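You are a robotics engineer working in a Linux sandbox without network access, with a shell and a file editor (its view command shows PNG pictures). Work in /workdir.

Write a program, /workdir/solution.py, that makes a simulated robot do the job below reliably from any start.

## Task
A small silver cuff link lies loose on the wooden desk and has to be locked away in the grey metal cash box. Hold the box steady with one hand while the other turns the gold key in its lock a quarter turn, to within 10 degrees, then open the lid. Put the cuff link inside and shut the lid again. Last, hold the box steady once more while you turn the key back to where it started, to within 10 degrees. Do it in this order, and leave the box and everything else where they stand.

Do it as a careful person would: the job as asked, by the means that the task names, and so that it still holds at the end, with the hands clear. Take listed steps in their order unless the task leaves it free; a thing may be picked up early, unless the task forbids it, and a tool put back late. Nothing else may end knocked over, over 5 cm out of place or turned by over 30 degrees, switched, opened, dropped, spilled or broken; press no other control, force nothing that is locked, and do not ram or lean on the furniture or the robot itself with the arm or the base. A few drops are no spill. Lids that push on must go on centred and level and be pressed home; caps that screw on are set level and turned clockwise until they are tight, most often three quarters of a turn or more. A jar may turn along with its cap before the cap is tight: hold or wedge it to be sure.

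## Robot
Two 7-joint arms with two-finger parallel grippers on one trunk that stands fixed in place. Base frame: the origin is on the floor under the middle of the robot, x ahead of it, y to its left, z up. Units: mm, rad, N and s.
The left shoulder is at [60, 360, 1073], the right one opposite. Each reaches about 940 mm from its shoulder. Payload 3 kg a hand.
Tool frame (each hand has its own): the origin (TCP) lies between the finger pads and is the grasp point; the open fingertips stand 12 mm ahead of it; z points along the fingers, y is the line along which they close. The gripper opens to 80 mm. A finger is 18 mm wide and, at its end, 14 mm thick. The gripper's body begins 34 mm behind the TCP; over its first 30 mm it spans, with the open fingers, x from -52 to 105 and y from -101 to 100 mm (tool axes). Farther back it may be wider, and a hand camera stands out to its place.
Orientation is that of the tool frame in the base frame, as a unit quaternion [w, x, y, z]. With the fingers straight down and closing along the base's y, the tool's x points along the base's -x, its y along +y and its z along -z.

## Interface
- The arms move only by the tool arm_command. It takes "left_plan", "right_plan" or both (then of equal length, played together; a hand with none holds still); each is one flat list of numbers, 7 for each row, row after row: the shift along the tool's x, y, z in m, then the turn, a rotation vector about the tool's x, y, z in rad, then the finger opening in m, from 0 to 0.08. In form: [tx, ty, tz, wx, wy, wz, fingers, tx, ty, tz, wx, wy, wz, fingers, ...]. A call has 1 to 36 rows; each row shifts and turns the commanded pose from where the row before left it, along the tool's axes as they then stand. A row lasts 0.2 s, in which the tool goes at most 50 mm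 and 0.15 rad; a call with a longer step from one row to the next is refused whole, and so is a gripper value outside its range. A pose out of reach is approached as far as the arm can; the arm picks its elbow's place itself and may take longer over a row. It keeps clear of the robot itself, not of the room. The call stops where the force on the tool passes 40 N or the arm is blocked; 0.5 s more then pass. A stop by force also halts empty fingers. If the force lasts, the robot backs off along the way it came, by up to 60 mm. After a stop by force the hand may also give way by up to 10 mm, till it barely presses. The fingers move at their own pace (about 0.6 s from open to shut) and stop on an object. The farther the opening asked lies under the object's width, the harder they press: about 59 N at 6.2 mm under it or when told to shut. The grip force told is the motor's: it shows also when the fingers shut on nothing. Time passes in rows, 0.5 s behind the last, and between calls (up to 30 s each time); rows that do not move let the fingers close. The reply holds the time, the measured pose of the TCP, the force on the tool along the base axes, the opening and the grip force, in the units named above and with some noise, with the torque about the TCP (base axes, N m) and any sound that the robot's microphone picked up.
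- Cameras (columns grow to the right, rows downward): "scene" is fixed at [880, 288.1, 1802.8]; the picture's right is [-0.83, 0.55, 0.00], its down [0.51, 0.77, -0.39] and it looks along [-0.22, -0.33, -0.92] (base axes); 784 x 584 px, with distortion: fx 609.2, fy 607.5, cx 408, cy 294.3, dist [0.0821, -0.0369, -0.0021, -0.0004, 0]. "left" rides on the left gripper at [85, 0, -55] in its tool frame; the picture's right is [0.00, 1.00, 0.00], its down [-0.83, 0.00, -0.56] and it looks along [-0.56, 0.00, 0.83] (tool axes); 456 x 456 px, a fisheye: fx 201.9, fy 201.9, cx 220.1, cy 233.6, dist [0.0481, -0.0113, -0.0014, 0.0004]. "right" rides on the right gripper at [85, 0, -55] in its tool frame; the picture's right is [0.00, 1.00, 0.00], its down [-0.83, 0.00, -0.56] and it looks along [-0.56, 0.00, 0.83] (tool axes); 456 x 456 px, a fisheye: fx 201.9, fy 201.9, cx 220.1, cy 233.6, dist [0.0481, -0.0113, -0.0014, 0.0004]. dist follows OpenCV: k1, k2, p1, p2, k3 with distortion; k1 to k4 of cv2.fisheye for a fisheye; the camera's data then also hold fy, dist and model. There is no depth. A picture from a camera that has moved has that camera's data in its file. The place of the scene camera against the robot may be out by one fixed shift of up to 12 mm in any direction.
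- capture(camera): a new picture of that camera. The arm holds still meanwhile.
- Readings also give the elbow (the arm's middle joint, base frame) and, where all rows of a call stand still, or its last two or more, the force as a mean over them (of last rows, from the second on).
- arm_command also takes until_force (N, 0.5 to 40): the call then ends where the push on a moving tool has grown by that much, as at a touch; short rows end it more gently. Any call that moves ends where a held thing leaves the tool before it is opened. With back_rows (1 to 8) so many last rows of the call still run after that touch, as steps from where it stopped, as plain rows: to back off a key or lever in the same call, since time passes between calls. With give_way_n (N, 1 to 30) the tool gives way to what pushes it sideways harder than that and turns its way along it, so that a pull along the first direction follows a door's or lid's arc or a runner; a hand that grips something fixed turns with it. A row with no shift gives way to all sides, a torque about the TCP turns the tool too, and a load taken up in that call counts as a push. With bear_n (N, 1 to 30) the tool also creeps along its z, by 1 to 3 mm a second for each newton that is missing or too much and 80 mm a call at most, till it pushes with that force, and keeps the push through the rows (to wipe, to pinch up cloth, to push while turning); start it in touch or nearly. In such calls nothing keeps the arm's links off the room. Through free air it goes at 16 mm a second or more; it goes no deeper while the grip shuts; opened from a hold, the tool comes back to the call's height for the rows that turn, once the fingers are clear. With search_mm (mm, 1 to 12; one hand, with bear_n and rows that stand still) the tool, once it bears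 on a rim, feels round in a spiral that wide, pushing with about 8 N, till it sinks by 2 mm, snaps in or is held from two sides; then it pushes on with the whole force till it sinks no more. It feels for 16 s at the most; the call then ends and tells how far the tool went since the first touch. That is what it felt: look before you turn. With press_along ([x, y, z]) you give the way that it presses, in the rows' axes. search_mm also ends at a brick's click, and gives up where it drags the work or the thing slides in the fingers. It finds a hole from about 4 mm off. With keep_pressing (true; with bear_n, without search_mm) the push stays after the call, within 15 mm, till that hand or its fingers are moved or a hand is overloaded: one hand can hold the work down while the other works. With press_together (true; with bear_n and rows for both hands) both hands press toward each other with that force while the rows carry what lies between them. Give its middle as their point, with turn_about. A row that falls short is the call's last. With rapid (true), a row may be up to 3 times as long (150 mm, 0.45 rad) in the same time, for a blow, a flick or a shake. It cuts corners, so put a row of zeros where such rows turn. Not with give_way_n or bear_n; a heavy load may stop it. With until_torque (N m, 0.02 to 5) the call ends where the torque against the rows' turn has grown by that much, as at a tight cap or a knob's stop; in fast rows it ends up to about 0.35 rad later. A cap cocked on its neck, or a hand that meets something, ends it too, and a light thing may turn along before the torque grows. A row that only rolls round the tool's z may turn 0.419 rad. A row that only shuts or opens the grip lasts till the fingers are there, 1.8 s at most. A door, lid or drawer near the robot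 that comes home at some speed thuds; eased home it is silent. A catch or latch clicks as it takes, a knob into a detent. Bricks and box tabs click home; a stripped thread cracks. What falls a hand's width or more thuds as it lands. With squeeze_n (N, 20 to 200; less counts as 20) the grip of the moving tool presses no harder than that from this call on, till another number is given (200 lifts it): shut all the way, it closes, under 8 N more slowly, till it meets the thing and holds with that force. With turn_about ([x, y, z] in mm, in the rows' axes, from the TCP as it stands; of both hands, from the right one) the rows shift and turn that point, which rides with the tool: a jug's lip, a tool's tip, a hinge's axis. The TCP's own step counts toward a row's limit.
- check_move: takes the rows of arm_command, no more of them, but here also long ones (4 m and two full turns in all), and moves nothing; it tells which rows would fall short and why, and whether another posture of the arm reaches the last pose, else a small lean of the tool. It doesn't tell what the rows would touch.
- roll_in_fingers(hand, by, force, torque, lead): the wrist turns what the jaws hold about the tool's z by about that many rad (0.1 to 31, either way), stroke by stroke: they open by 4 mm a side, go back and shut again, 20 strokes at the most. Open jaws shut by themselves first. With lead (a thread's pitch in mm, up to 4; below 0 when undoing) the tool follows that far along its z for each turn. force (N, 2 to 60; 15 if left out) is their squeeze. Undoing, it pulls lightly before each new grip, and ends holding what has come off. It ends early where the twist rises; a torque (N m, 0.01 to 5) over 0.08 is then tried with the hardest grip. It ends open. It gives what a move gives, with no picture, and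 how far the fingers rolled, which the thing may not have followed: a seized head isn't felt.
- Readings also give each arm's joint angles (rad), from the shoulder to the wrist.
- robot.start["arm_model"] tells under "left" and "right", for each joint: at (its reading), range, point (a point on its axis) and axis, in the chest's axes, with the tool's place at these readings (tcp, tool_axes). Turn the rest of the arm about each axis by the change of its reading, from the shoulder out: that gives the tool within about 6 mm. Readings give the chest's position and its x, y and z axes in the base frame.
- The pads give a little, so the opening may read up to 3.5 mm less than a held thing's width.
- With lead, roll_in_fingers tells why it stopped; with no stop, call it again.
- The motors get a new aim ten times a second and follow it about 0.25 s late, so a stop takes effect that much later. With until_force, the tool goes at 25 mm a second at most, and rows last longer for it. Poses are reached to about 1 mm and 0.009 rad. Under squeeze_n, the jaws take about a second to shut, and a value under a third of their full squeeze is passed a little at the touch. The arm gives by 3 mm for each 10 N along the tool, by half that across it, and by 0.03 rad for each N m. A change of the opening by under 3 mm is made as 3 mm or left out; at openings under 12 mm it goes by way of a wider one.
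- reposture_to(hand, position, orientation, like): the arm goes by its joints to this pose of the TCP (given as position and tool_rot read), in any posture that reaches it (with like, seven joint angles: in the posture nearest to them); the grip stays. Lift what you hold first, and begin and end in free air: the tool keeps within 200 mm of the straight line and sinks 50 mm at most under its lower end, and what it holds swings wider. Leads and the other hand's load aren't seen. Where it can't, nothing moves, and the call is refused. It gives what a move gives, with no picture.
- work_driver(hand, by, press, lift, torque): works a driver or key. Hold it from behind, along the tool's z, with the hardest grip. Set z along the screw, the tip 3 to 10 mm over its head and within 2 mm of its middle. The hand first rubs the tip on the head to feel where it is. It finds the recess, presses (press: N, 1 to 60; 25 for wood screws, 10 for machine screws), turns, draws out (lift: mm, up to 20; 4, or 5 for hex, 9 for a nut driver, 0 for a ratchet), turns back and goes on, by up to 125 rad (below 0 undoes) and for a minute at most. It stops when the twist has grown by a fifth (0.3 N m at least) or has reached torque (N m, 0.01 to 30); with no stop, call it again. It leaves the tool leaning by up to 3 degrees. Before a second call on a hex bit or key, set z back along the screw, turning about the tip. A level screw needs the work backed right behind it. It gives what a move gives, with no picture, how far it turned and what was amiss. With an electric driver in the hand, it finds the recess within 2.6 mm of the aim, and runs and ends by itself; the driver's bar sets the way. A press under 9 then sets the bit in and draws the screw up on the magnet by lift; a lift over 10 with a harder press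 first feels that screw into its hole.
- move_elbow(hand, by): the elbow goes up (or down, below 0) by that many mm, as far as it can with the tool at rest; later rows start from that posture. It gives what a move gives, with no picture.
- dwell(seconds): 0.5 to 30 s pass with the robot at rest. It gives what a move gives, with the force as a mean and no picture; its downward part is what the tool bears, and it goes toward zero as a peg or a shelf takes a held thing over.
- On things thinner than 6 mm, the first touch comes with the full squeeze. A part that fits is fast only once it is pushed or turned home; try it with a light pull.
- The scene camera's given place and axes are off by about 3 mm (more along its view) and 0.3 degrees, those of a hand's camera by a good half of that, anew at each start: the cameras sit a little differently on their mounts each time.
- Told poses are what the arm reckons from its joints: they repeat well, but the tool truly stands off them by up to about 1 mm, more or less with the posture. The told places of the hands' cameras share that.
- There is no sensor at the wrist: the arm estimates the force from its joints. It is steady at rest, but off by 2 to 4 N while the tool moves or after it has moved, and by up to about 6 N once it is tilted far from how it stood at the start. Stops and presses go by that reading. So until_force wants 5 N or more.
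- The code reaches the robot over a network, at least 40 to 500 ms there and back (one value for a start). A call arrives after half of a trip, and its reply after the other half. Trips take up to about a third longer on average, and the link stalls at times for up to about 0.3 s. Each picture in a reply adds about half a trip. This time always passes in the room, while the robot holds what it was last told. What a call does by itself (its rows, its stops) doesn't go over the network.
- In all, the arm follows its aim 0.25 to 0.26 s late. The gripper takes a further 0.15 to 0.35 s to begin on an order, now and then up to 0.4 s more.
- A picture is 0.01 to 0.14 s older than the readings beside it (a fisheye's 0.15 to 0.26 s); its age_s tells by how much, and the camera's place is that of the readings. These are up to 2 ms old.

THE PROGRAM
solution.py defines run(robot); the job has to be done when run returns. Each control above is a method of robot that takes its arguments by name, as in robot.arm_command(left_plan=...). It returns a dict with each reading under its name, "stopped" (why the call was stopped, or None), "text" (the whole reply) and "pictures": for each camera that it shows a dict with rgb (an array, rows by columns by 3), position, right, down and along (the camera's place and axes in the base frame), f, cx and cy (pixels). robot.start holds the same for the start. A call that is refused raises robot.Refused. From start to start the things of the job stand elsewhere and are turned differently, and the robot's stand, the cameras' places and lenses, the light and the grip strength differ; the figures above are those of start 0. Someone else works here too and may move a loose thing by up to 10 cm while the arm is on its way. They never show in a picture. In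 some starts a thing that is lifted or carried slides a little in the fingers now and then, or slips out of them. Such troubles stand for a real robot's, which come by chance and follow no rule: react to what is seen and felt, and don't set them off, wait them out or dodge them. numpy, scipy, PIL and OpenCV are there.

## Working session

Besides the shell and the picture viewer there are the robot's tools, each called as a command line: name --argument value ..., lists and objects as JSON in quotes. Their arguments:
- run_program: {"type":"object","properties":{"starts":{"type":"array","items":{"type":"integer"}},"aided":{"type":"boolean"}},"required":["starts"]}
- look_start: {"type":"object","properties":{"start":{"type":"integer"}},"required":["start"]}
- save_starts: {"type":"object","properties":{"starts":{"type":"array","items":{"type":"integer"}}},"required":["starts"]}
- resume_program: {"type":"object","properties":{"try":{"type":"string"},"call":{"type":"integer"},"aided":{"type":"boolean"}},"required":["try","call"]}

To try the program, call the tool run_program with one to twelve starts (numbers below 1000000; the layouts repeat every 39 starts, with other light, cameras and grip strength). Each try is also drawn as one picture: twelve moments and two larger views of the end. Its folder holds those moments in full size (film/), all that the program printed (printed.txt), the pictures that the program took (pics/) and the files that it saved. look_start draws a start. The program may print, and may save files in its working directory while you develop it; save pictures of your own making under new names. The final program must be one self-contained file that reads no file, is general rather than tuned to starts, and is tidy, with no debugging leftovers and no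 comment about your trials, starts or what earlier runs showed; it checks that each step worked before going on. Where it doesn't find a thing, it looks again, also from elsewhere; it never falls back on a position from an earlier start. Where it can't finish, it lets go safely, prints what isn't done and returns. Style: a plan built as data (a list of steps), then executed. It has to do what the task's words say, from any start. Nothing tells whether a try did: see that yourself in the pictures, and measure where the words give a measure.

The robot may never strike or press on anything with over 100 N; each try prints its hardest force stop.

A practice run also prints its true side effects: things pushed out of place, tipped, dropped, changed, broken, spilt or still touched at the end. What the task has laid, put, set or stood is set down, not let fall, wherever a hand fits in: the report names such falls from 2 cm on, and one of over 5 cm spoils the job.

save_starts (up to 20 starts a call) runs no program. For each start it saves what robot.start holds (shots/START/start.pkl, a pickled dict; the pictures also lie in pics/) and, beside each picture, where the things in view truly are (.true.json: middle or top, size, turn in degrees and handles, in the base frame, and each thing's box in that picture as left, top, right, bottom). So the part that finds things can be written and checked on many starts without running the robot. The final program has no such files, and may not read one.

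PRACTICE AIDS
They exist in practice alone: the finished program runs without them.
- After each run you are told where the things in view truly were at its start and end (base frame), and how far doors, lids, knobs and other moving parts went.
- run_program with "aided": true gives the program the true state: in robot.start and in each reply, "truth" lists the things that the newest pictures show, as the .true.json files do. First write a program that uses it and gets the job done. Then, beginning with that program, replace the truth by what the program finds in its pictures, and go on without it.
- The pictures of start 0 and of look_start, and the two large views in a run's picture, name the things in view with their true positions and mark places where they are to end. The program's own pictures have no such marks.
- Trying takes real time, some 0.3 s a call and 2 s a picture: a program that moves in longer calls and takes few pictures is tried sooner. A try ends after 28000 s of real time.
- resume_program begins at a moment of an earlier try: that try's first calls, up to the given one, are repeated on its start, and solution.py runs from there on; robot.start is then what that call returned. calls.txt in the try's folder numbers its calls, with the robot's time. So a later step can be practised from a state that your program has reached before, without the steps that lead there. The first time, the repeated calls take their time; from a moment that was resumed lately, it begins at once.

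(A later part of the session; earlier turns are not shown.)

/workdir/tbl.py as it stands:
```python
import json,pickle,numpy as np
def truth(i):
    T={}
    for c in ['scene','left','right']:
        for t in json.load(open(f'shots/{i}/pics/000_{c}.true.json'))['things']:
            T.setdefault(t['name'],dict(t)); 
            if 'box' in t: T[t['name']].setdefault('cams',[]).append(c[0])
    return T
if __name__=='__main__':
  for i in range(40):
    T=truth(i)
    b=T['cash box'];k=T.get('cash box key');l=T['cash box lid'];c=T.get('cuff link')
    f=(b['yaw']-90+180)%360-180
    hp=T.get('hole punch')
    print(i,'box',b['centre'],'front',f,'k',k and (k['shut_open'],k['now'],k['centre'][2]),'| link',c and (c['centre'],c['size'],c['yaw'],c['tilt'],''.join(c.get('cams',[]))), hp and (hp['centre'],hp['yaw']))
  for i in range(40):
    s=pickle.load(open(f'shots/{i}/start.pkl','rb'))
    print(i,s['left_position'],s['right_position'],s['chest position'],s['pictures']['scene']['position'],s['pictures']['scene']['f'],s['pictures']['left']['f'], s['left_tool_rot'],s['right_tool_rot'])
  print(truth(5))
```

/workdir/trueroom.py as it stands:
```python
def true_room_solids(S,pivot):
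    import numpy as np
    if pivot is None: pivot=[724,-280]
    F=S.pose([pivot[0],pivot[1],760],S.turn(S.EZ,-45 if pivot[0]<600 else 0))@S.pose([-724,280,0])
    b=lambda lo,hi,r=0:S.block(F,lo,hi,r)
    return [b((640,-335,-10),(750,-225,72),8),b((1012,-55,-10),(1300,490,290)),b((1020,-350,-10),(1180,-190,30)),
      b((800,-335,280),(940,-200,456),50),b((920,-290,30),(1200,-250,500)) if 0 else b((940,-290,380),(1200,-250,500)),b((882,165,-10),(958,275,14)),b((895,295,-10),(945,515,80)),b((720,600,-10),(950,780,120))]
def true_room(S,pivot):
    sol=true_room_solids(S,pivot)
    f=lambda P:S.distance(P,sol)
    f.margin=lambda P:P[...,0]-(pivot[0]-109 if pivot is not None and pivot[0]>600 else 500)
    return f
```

```bash
cd /workdir; cat src/e_plan.py
```

```text
# ---------------------------------------------------------------- choosing how to stand

Way = collections.namedtuple("Way", "cost hand path postures opening detail")


def penalty(gap, want):
    """A cost that grows as a gap falls short of the wanted one."""
    return (np.maximum(want - gap, 0) / want) ** 2


def hand_gap(paths, opening, solids, points=None):
    """The least gap between the hand and some solids, for each path of tool poses."""
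    points = hand_points(opening) if points is None else points
    cloud = points @ paths[..., :3, :3].swapaxes(-1, -2) + paths[..., None, :3, 3]
    gaps = solids(cloud) if callable(solids) else distance(cloud, solids)
    return gaps.min((1, 2))


class Planner:
    """Finds postures that reach, and that keep clear of the box, the desk, the room and the other arm."""

    def __init__(self, arms, room):
        self.arms, self.room = arms, room
        self.shunned = collections.defaultdict(list)    # for each hand, postures that it could not get to

    def ways(self, hand, paths, opening, costs, details, solids, most=250):
        """Those paths that an arm can follow, the best first."""
        arm = self.arms[hand]
        keep = np.flatnonzero(arm.in_reach(paths).all(1))
        if len(keep):
            gap = hand_gap(paths[keep], opening, self.room)
            costs = np.array(costs, float)
            costs[keep] += 2 * penalty(gap, 32) + 12 * penalty(gap, 20)
            keep = keep[gap > 4]
            keep = keep[np.argsort(costs[keep])][:most]
        if not len(keep):
            return []
        first, ok = arm.solve(paths[keep, 0])
        postures, good = arm.follow(paths[keep], first)
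        centres = arm.centres(postures.reshape(-1, 7))
        to_room = (self.room(centres) - arm.RADII).reshape(len(keep), -1).min(1)
        to_box = (distance(centres, solids) - arm.RADII).reshape(len(keep), -1).min(1)
        costs = costs[keep] + arm.strain(postures).max(1) + 3 * penalty(to_room, 35) + 2 * penalty(to_box, 20)
        good &= ok & (to_room > 4) & (to_box > 4)
        for posture in self.shunned[hand]:
            good &= apart(first, posture) > 0.25
        return [Way(costs[i], hand, paths[keep[i]], postures[i], opening, details[keep[i]])
                for i in np.argsort(costs) if good[i]]

    def occupied(self, way, poses):
        return [s for k in poses for s in self.arms[way.hand].solids(way.postures[k], way.path[k], way.opening)]

    def beside(self, way, poses, hand, paths, opening, costs, solids):
        """The cheapest way for a hand that keeps clear of the other hand, at some poses of that one's way."""
        keep = np.flatnonzero(self.arms[hand].in_reach(paths).all(1))
        if not len(keep):
            return None
        busy = self.occupied(way, poses)
        gaps = np.minimum(hand_gap(paths[keep], opening, busy, hand_points(opening)[::2]),
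                          hand_gap(paths[keep], opening, busy, WRIST) - WRIST_RADIUS)
        keep, gaps = keep[gaps > 10], gaps[gaps > 10]
        found = self.ways(hand, paths[keep], opening, costs[keep] + 3 * penalty(gaps, 28), keep, solids + busy, 60)
        return found[0] if found else None

    @staticmethod
    def best_pair(ways, partner, tries=14):
        """The way that is cheapest together with its partner. Ways very like one that was tried are passed over."""
        best, tried = (np.inf, None, None), []
        for way in sorted(ways, key=lambda way: way.cost):
            if len(tried) >= tries * (1 if best[1] else 3):
                break
            if any(np.abs(way.postures[[0, -1]] - postures).max() < 0.16 for postures in tried):
                continue
            tried.append(way.postures[[0, -1]])
            other = partner(way) if way.cost + 1 < best[0] else None
            if other and way.cost + other.cost < best[0]:
                best = (way.cost + other.cost, way, other)
        return best

    @staticmethod
    @functools.cache
    def holds():
        """Paths in the box frame that press both open fingertips on the lid, and their costs.

        The push at the key tends to swing the box round the holding fingers, the less so the nearer they are to it.
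        So the hand leans a little, to bear more on the finger that is in front.
        """
        turns = [turn(EY, 2.5) @ turn(EZ, heading) @ turn(EY, tilt) @ pointing(-EZ, EX)
                 for heading in range(0, 360, 15) for tilt in (-45, -30, -15, 0, 15)]
        tips = finger_points(WIDE_OPEN)
        touches = np.array([pose((x, y, TOP - (tips @ axes[2]).min()), axes)
                            for axes in turns for x in (-25, 0, 25) for y in range(-80, 81, 20)])
        here = np.eye(4)
        feet = np.einsum("nij,kj->nki", touches[:, :3], [(0, 47, 12, 1), (0, -47, 12, 1)])
        clear = (np.abs(feet[..., :2]) < [FRONT - 16, SIDE - 20]).all((1, 2))
        clear &= hand_gap(touches[:, None], WIDE_OPEN, box_solids(here), PALM) > 8
        clear &= hand_gap(touches[:, None], WIDE_OPEN, lid_solids(here, 0)[2:], tips) > 6
        touches = touches[clear]
        costs = (60 - touches[:, 0, 3]) / 35 + np.abs(touches[:, 1, 3]) / 400 + 1 + touches[:, 2, 2]
        return np.stack([touches @ pose(-60 * EZ), touches], 1), costs

    def key_ways(self, hand, box, strokes, opening, goal, sense, failed):
        """Ways to make one of the strokes: the more progress the better, and rather not of a kind that has failed."""
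        if not strokes:
            return []
        paths = np.array([s.path for s in strokes])
        keep = np.flatnonzero(self.arms[hand].in_reach(box @ paths).all(1))
        if not len(keep):
            return []
        here = np.eye(4)
        gaps = hand_gap(paths[keep, 1:3], opening, body_solids(here) + lid_solids(here, 0) + [desk_solid(here)])
        keep, gaps = keep[gaps > 2.5], gaps[gaps > 2.5]
        left = np.array([sense * (goal - strokes[i].end) + 4 for i in keep])
        costs = np.array([strokes[i].cost + 2 * sum(map(failed.count, strokes[i].kinds)) for i in keep])
        costs += 4 * penalty(gaps, 7) + np.where(left > 0, 1 + left / 9, 0)
        return self.ways(hand, box @ paths[keep], opening, costs, [strokes[i] for i in keep],
                         box_solids(box) + [desk_solid(box)])

    def key(self, box, angle, goal, keep=None, failed=()):
        """The way for the next stroke at the key, and the way for the hand that steadies the box meanwhile."""
        sense, (holds, costs), best = np.sign(goal - angle), self.holds(), (np.inf, None, None)
        for thorough, nearer in ((False, 0), (True, 0), (True, 4)):
            presses = press_strokes(angle, goal, thorough, -nearer * box[0, :3])
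            kinds = [(presses, WIDE_OPEN), (pinch_strokes(angle, goal), PINCH_OPEN)]
            for hand, other in (HANDS, HANDS[::-1]):
                ways = [way for kind in kinds for way in self.key_ways(hand, box, *kind, goal, sense, failed)]
                same = keep is not None and keep.hand == other and np.arange(len(holds)) == keep.detail
                pair = self.best_pair(ways, lambda way: self.beside(
                    way, range(4), other, box @ holds, WIDE_OPEN,
                    costs * (1 + 4 * max(way.detail.aim[2], 0)) - 0.7 * same, box_solids(box)))
                best = min(best, pair, key=lambda pair: pair[0])
            if best[1] and (thorough or best[1].detail.cost < 3.5 and not failed):
                break
        return best[1:]

    def lid_ways(self, hand, box, widest):
        """Ways to swing the lid open so far."""
        here, found = np.eye(4), []
        kinds = [(handle_swings, HANDLE_OPEN), (tab_swings, WIDE_OPEN), (hook_swings, WIDE_OPEN)]
        for kind, opening in kinds[:3 if widest < LID_FALLS else 2]:
            swings = kind(widest)
            paths = np.array([s.path for s in swings])
            gaps = np.min([hand_gap(paths[:, k + 1, None], opening, box_solids(here, angle) + [desk_solid(here)], PALM)
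                           for k, angle in enumerate(swings[0].angles)], 0)
            keep = np.flatnonzero(gaps > 4)
            costs = np.array([s.cost for s in swings]) + 3 * penalty(gaps, 12)
            found += self.ways(hand, box @ paths[keep], opening, costs[keep], [swings[i] for i in keep],
                               box_solids(box) + [desk_solid(box)])
        return sorted(found, key=lambda way: way.cost)

    def lid_and_link(self, box, spots):
        """A way to open the lid, its angle then, a way to set the link down inside, and the spot to take it from.

        The lid is laid back on its stop if an arm can do that; else one hand holds it up for the other.
        The first spot is where the link lies; bringing it to another one beforehand is a last resort.
        """
        paths, costs = link_places()
        best = (np.inf, None, None, None, None)
        for angle, dislike in ((LID_STOP, 0), (82, 1.5), (69, 2), (57, 5)):
            if best[0] < dislike + 5:
                break
            solids = box_solids(box, angle)
            gaps = hand_gap(box @ paths, LINK_FREE, lid_solids(box, angle), HULL)
            free, price = box @ paths[gaps > 6], (costs + 3 * penalty(gaps, 25))[gaps > 6]
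            swings = {hand: self.lid_ways(hand, box, angle) for hand in HANDS}
            for carrier in HANDS:
                if angle == LID_STOP:
                    places = self.ways(carrier, free, LINK_FREE, price, price, solids)
                    cost, swing, place = self.best_pair(sum(swings.values(), []) if places else [], lambda _: places[0])
                else:
                    cost, swing, place = self.best_pair(swings[OTHER[carrier]], lambda way: self.beside(
                        way, [-1], carrier, free, LINK_FREE, price, solids), 60)
                for spot in spots:
                    total = cost + dislike + (spot is not spots[0]) * (5 + np.linalg.norm(spot - spots[0]) / 150)
                    if total + 1.5 < best[0]:
                        busy = self.occupied(swing, [-1]) if angle < LID_STOP else []
                        haul = self.carry_link(place, spot, box, solids + busy)
                        if haul and total + haul.cost / 2 < best[0]:
                            best = (total + haul.cost / 2, swing, angle, place, spot)
        return best[1:]

    def desk_place(self, hand, spot, solids):
        """A way to set the link down on the desk."""
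        paths = np.array([[pose(spot + (LINK_GRIP + up) * EZ, axes) for up in (30, 0)]
                          for axes in downward_axes(range(0, 360, 30), (18,))])
        costs = 20 * (1 + paths[:, 0, 2, 2]) + 9 * penalty(hand_gap(paths, LINK_OPEN, solids), 30)
        found = self.ways(hand, paths, LINK_FREE, costs, costs, solids)
        return found[0] if found else None

    def carry_link(self, place, spot, box, solids):
        """A way to take the link from a spot and bring it to its place: short, low, and straight if the lid allows."""
        above, share = place.path[0], np.linspace(0, 1, 15)
        first, last = spot + (LINK_GRIP + 14) * EZ, above[:3, 3]
        corners = [carry(box, turn(EZ, heading) @ EX * far) for heading in range(0, 360, 20) for far in (230, 300)]
        tracks, lengths = [], []
        for corner, rise, top in itertools.product([(first + last) / 2, *corners], (0, 0.25, 0.5, 0.7), (0, 80, 170)):
            ends = np.array([first, corner, last])[:, :2]
            run = np.cumsum([0, *np.linalg.norm(np.diff(ends, axis=0), axis=1)])
            height = np.interp(share, (rise, rise + 0.2, 0.92, 1), (first[2], last[2] + top, last[2] + top, last[2]))
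            tracks.append(np.column_stack([np.interp(share * run[2], run, line) for line in ends.T] + [height]))
            lengths.append((4 * run[2] - 3 * np.linalg.norm(ends[2] - ends[0])) / 300 + (height - first[2]).mean() / 40)
        tracks = np.array(tracks)
        clear = distance(tracks[:, 2:], solids).min(1) > 28
        lengths += 5 * (1 - self.room.margin(tracks) / 40).clip(0, 2).mean(1)
        tracks, lengths = tracks[clear], lengths[clear]
        grips = np.array([[pose(spot + LINK_GRIP * EZ - back * axes[:, 2], axes) for back in (55, 0)]
                          for axes in downward_axes(range(0, 360, 30), (18, 36))])
        gaps = hand_gap(grips, LINK_OPEN, solids)
        free = (gaps > 5) & (hand_gap(grips, LINK_OPEN, [desk_solid(box)]) > 2.5)
        spins = Rotation.from_matrix(grips[:, 1, :3, :3].swapaxes(1, 2) @ above[:3, :3]).as_rotvec()
        costs = np.linalg.norm(spins, axis=1) + 20 * (1 + grips[:, 1, 2, 2]) + 3 * penalty(gaps, 15)
        picks = self.ways(place.hand, grips[free], LINK_OPEN, costs[free], spins[free], solids)[:30]
        options = sorted(itertools.product(picks, (0, 0.3), range(len(tracks))),
                         key=lambda option: option[0].cost + option[1] + lengths[option[2]])
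        cloud = np.vstack([HULL, [(0, 0, LINK_GRIP)]])
        for begin in range(0, min(len(options), 12000), 600):
            paths, costs = [], []
            for pick, wait, k in options[begin:begin + 600]:
                spin = pick.detail * np.interp(share, (wait, 0.8), (0, 1))[:, None]
                turns = pick.path[1, :3, :3] @ Rotation.from_rotvec(spin).as_matrix()
                paths.append([*pick.path, *map(pose, tracks[k], turns), place.path[1]])
                costs.append(pick.cost + lengths[k])
            paths = np.array(paths)
            gaps = hand_gap(paths[:, 3:-2], LINK_OPEN, solids, cloud)
            costs = np.array(costs) + 3 * penalty(gaps, 20)
            found = self.ways(place.hand, paths[gaps > 8], LINK_OPEN, costs[gaps > 8], gaps[gaps > 8], solids, 60)
            if found:
                return found[0]
        return None

    def look(self, hand, target, toward, far, solids, within):
        """A way to put a hand's camera at about that distance from a target, on the side that is given."""
        sides = np.array([turn(EZ, heading) @ turn(EY, -height) @ EX
                          for height in (25, 40, 55, 70, 85) for heading in range(0, 360, 20 if height < 80 else 90)])
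        off = np.degrees(np.arccos(np.clip(sides @ unit(toward), -1, 1)))
        paths, costs = [], []
        for side, miss in zip(sides[off < within], off[off < within]):
            hidden = distance(target + np.arange(30, far, 8)[:, None] * side, solids).min() < 6
            for spin, scale, aim in itertools.product(range(0, 360, 30), (1, 1.3), (0, 25)):
                axes = turn(side, spin) @ pointing(-side, EZ + EX) @ turn(EX, -aim) @ LENS_AXES.T
                paths.append([pose(target + scale * far * side - axes @ LENS, axes)])
                costs.append((2 * miss / within) ** 2 + 3 * (scale - 1) + aim / 50 + 5 * hidden)
        paths = np.array(paths)
        gaps = hand_gap(paths, WIDE_OPEN, solids, HULL)
        keep = gaps > 18
        found = self.ways(hand, paths[keep], WIDE_OPEN, (costs + 3 * penalty(gaps, 50))[keep], gaps[keep], solids, 100)
        return found[0] if found else None

    def gaps(self, hand, postures, solids):
        """The least gap between an arm and everything else, in each posture."""
        arm = self.arms[hand]
        tcp, axes, _ = arm.forward(postures)
        cloud = np.concatenate([HULL @ axes.swapaxes(1, 2) + tcp[:, None], arm.centres(postures)], 1)
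        radii = np.concatenate([np.zeros(len(HULL)), arm.RADII])
        return (np.minimum(distance(cloud, solids), self.room(cloud)) - radii).min(1)

    def route(self, hand, start, goal, solids):
        """Postures that lead through free air from one posture to another, as roomily as may be; or None."""
        ends = np.array([start, goal])
        at_ends = self.gaps(hand, ends, solids) - 2

        def free(postures, wanted):
            near_ends = (at_ends + (wanted - 8) * apart(postures[..., None, :], ends)).min(-1)
            gaps = self.gaps(hand, postures.reshape(-1, 7), solids).reshape(near_ends.shape)
            return gaps > np.minimum(wanted, near_ends)

        for wanted, rounds in ((45, 6), (28, 10), (16, 20), (8, 30)):
            chain = explore(self.arms[hand], ends, functools.partial(free, wanted=wanted), rounds)
            if chain:
                return straighten(chain, functools.partial(free, wanted=wanted))
        return None


def apart(a, b):
    return np.abs((a - b) * Arm.SWEEP).max(-1)


def advance(roots, aims, free):
    """How far each posture gets toward its aim in a short free leg."""
    steps = (aims - roots) / np.maximum(apart(aims, roots) / 0.3, 1)[:, None]
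    legs = roots[:, None] + steps[:, None] * np.arange(11)[:, None] / 10
    return legs[np.arange(len(roots)), np.cumprod(free(legs[:, 1:]), 1).sum(1)]


def explore(arm, ends, free, rounds, count=24):
    """A chain of free legs between two postures, or None: a tree of chains grows from each till they meet."""
    trees, random = [[[q]] for q in ends], np.random.default_rng(rounds)
    for side in [1, 0] * rounds:
        tips, rivals = (np.array([chain[-1] for chain in trees[k]]) for k in (side, 1 - side))
        picks = np.int32(len(tips) * random.random(count) ** 0.5)
        tcp, axes, _ = arm.forward(tips[picks])
        shifts = random.normal(size=tcp.shape) + 2 * random.random((count, 1)) * (EZ - EX / 2 - axes[..., 2])
        aims = arm.descend(np.array(list(map(pose, tcp + 90 * unit(shifts), axes))), tips[picks], 7, 0)[0]
        aims[::3] = (tips[picks] + random.normal(size=aims.shape) / 3 / arm.SWEEP)[::3]
        chains, aims, nearest = [trees[side][i] for i in picks], aims.clip(arm.low + 0.06, arm.high - 0.06), None
        while chains:
            roots = np.array([chain[-1] for chain in chains])
            reached = advance(roots, aims, free)
            met = np.flatnonzero(apart(reached, aims) < 1e-6)
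            if nearest is not None and len(met):
                return (chains[met[0]] + trees[1 - side][nearest[met[0]]][::-1])[::1 - 2 * side]
            moved = np.flatnonzero(apart(reached, roots) > 0.05)
            chains = [chains[i] + [reached[i]] for i in moved]
            trees[side] += chains
            nearest = np.abs((reached[moved, None] - rivals) * arm.SWEEP).sum(2).argmin(1)
            aims = rivals[nearest]
    return None


def straighten(chain, free):
    """The same chain with the postures left out that can be passed by."""
    route, at = chain[:1], 0
    while at < len(chain) - 1:
        at = next((k for k in range(len(chain) - 1, at + 1, -1)
                   if free(np.linspace(route[-1], chain[k], int(apart(route[-1], chain[k]) / 0.03) + 3)).all()), at + 1)
        route.append(chain[at])
    return route
```

```bash
cd /workdir; cat t_reach2.py; cat dev.py | head -80
```

```text
from dev import *
S=load(); np.set_printoptions(suppress=True); globals().update({k:v for k,v in S.__dict__.items() if k[0]!='_' and k not in('load','start','log')})
here=np.eye(4); sol=body_solids(here)+lid_solids(here,0)+[desk_solid(here)]
FACES=[(np.array(n)*[1,s,1],np.array(m)*[1,s,1],c) for s in(-1,1) for n,m,c in [(EZ,(0,47,12),'E'),(EY,(0,54,8),'B'),(-EY,(0,40,8),'P'),(EX,(9,47,8),'F'),(-EX,(-9,47,8),'F')]]
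def cands(eq,side,sense):
    out=[]; info=[]; angle=eq-sense*25
    for tilt in (-24,-16,-8,0,6,13,20):
        push=key_way(eq+side)*np.cos(np.radians(tilt))-EX*np.sin(np.radians(tilt))
        for off in (-3,0,3):
            begin=rim_point(angle,push)+off*unit(EX-push*push[0]); depth=(KEY-begin)@push-1
            for normal,middle,c in FACES:
                A=np.array([turn(push,spin) for spin in range(0,360,5)])@pointing(push,EX)@pointing(normal,np.roll(normal,1)).T
                A=A[A[:,2,2]<.1]; tool=pose(begin-A@middle,A); out+=list(np.stack([shifted(tool,-3*push),shifted(tool,depth*push)],1)); info+=[(c,tilt,off)]*len(A)
    out=np.array(out); ok=hand_gap(out,80,sol)>1.5
    return out[ok],[x for x,o in zip(info,ok) if o]
import os
sense=int(sys.argv[1]); f=f'v/C{sense}.pkl'
if not os.path.exists(f): pickle.dump({d:cands(d-90,90,sense) for d in range(0,360,10)},open(f,'wb'))
C=pickle.load(open(f,'rb'))
def slack(arm,goals):
    centre=carry(inverse(arm.tool),arm.points[4]); offset=arm.shoulder-goals[...,:3,3]-goals[...,:3,2]*centre[2]
    axial=(offset*goals[...,:3,2]).sum(-1); radial=np.sqrt(np.maximum((offset**2).sum(-1)-axial**2,0))-np.hypot(*centre[:2])
    return 717-np.hypot(axial,radial)
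for i in map(int,sys.argv[2:]):
    P=planner(S,i); B=true_box(S,i)
    for h in HANDS:
        o=[]
        for d,(c,info) in C.items():
            if not len(c): continue
            s=slack(P.arms[h],B@c).min(1); k=np.flatnonzero(s>0); cost=np.array([abs(t-2) for _,t,_ in info]); r=''
            for face in 'EBPF':
                kk=[j for j in k if info[j][0]==face]
                w=P.ways(h,B@c[kk],80,cost[kk]*9,kk,box_solids(B)+[desk_solid(B)],200) if len(kk) else []
                if w: r+=face+'%d'%info[w[0].detail][1]+'[%.0f]'%s[w[0].detail]
            if r or s.max()>-10: o.append(f'{d}(eq{(d-90+50)%180-50}):'+(r or '(%.0f)'%s.max()))
        if o: print(i,h[0],*o,flush=True)
import glob,pickle,numpy as np,types,sys,time
def load(parts=None):
    m=types.ModuleType('sol'); sys.modules['sol']=m
    for f in sorted(glob.glob('/workdir/src/*.py')):
        if parts is None or f.split('/')[-1][0] in parts: exec(compile(open(f).read(),f,'exec'),m.__dict__)
    return m
from tbl import truth
def start(i): return pickle.load(open(f'/workdir/shots/{i}/start.pkl','rb'))
def true_box(S,i):
    b=truth(i)['cash box']; return S.pose([*b['centre'][:2],760],S.turn(S.EZ,b['yaw']-90))
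from trueroom import *
def planner(S,i):
    st=start(i); return S.Planner({h:S.Arm(st,h) for h in S.HANDS},true_room(S,truth(i).get('hole punch lever',{}).get('pivot')))
def front(i): return round((truth(i)['cash box']['yaw']+90)%360-180)
def shot_tool(S,shot,h):
    c,A,half,r=shot[2][13+16*(h=='right')]; return S.pose(c+11*A[:,2],A)
def calibrated(S,d):
    m={h:S.camera_mount([s[0] for s in d[h]],shot_tool(S,d[h][-1],h)) for h in S.HANDS}
    return (lambda shot,h:S.Picture(shot[0],shot_tool(S,shot,h)@m[h],shot[1])),m
def told(S,p,w=None): return S.Picture(p,S.told_frame(p),w if p['model']=='fisheye' else None)
def unpk(S,d):
    P=S.Picture.__new__(S.Picture); P.__dict__.update(d); P.rgb=np.float32(P.rgb); return P
def log(r): return pickle.load(open(f'/workdir/runs/{r}/log.pkl','rb'))
def job_planner(S,r):
    L=log(r); i=int(r.split('start')[1])%39; st=start(i)
    if 'arms' in L: st=L['arms']
    return S.Planner({h:S.Arm(st,h) for h in S.HANDS},S.Room(L['points'].astype(float))),L
def moves(r,lo=0,hi=9999,least=1.5):
    "calls in which the true box moved or a stop came"
    last=None
    for n,e in enumerate(log(r)['trace'],1):
        T={t['name']:t for t in e.get('truth',[])}; b=T.get('cash box')
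        if b is None or 'left_position' not in e: continue
        p=np.array([*b['centre'][:2],2*b['yaw']]); d=0*p if last is None else p-last; last=p
        if lo<=n<=hi and (np.abs(d).max()>=least or e.get('stopped') and 'limit' in e['stopped']):
            print(n,e['hand'][0],'<'.join(e['who'][:3]),'d',(d/[1,1,2]).astype(int).tolist(),'lid',T.get('cash box lid',{}).get('now'),'F',*[np.round(e[h+'_contact_force']).astype(int).tolist() for h in('left','right')],(e.get('stopped') or '')[:30])
def sweep(S,r,t0=0,t1=9999,below=25):
    P,L=job_planner(S,r); last={}
    for n,e in enumerate(L['trace'],1):
        if 'left_position' not in e: continue
        h=e['hand']; q=np.array(e[h+'_joint angles'])
        if h in last and t0<=e['t']<=t1 and np.abs(q-last[h]).max()>.02:
            Q=np.linspace(last[h],q,25); arm=P.arms[h]; g=P.gaps(h,Q,[]); c=P.room(arm.centres(Q))-arm.RADII; k=np.unravel_index(c.argmin(),c.shape)
            off=0 if e['like'] is None else np.abs(q-e['like']).max()
            if g.min()<below or off>.25: print(n,round(e['t']),h[0],e['who'][1:4:2],f'gap {g.min():.0f} ball{k[1]} {c.min():.0f} at',arm.centres(Q)[k].round(),f'off {off:.2f}',q.round(1),np.round(e[h+'_contact_force']))
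        for h in S.HANDS: last[h]=np.array(e[h+'_joint angles'])

def planner(S,i):
    st=start(i); T=truth(i); pv=T.get('hole punch lever',{}).get('pivot') or [724,-280]
    p=log('031_start25')['points'] if i==25 else log('031_start4')['points']+[pv[0]-724,pv[1]+280,0]
    return S.Planner({h:S.Arm(st,h) for h in S.HANDS},S.Room(p.astype(float)))
def presses(S,r,which=None):
    "per press: forces on the box (box frame) and the box's slip"
    T=[e for e in log(r)['trace'] if 'left_position' in e]; groups=[]; box=None; key=None
    for n,e in enumerate(T):
        tt={t['name']:t for t in e.get('truth',[])}
        if 'cash box' in tt: b=tt['cash box']; box=S.pose([*b['centre'][:2],760],S.turn(S.EZ,b['yaw']-90))
        key=tt.get('cash box key',{}).get('now',key); e['B']=box; e['key']=key
        if 'press' in e['who'] or 'pinch' in e['who']:
            if not groups or groups[-1][-1]!=n-1: groups.append([])
            groups[-1].append(n)
    for k,g in enumerate(groups):
        E=[T[n] for n in g]; hs=[e['hand'] for e in E]; kh=hs[-1]; hh=S.OTHER[kh]; B0=T[g[0]-1]['B']; R=B0[:3,:3]
        z=next(np.array(e[kh+'_contact_force']) for e in E if e['hand']==kh)
        F=lambda e,h,z:((z-np.array(e[h+'_contact_force']))@R).round().astype(int).tolist()
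        D=lambda e:(lambda m:'%.0f,%.0f,%.1f'%(m[0,3],m[1,3],np.degrees(m[1,0])))(S.inverse(B0)@e['B'])
        if which is None:
            e=max(E,key=lambda e:np.linalg.norm(z-np.array(e[kh+'_contact_force'])))
            print(k,'P' if 'pinch' in E[0]['who'] else 'p',F(e,kh,z),'hold',F(e,hh,0),'at',S.carry(S.inverse(B0),e[hh+'_position'])[:2].round(),'slip',D(E[-1]),f"key {E[0]['key']:.0f}>{E[-1]['key']:.0f}")
        elif k in which:
            for e in E: print('  ',e['hand'][0],F(e,kh,z),F(e,hh,0),D(e),e['key'],(e.get('stopped') or '')[:20])
def holder(S,r,which):
    "per call of a press: key force, holder's shift and twist, true slip"
    from scipy.spatial.transform import Rotation as Ro
    T=[e for e in log(r)['trace'] if 'left_position' in e]; groups=[]; box=None; key=None
    tool=lambda e,h:S.pose(e[h+'_position'],Ro.from_quat(np.roll(e[h+'_tool_rot'],-1)).as_matrix())
    for n,e in enumerate(T):
        tt={t['name']:t for t in e.get('truth',[])}
        if 'cash box' in tt: b=tt['cash box']; box=S.pose([*b['centre'][:2],760],S.turn(S.EZ,b['yaw']-90))
        key=tt.get('cash box key',{}).get('now',key); e['B']=box; e['key']=key
```

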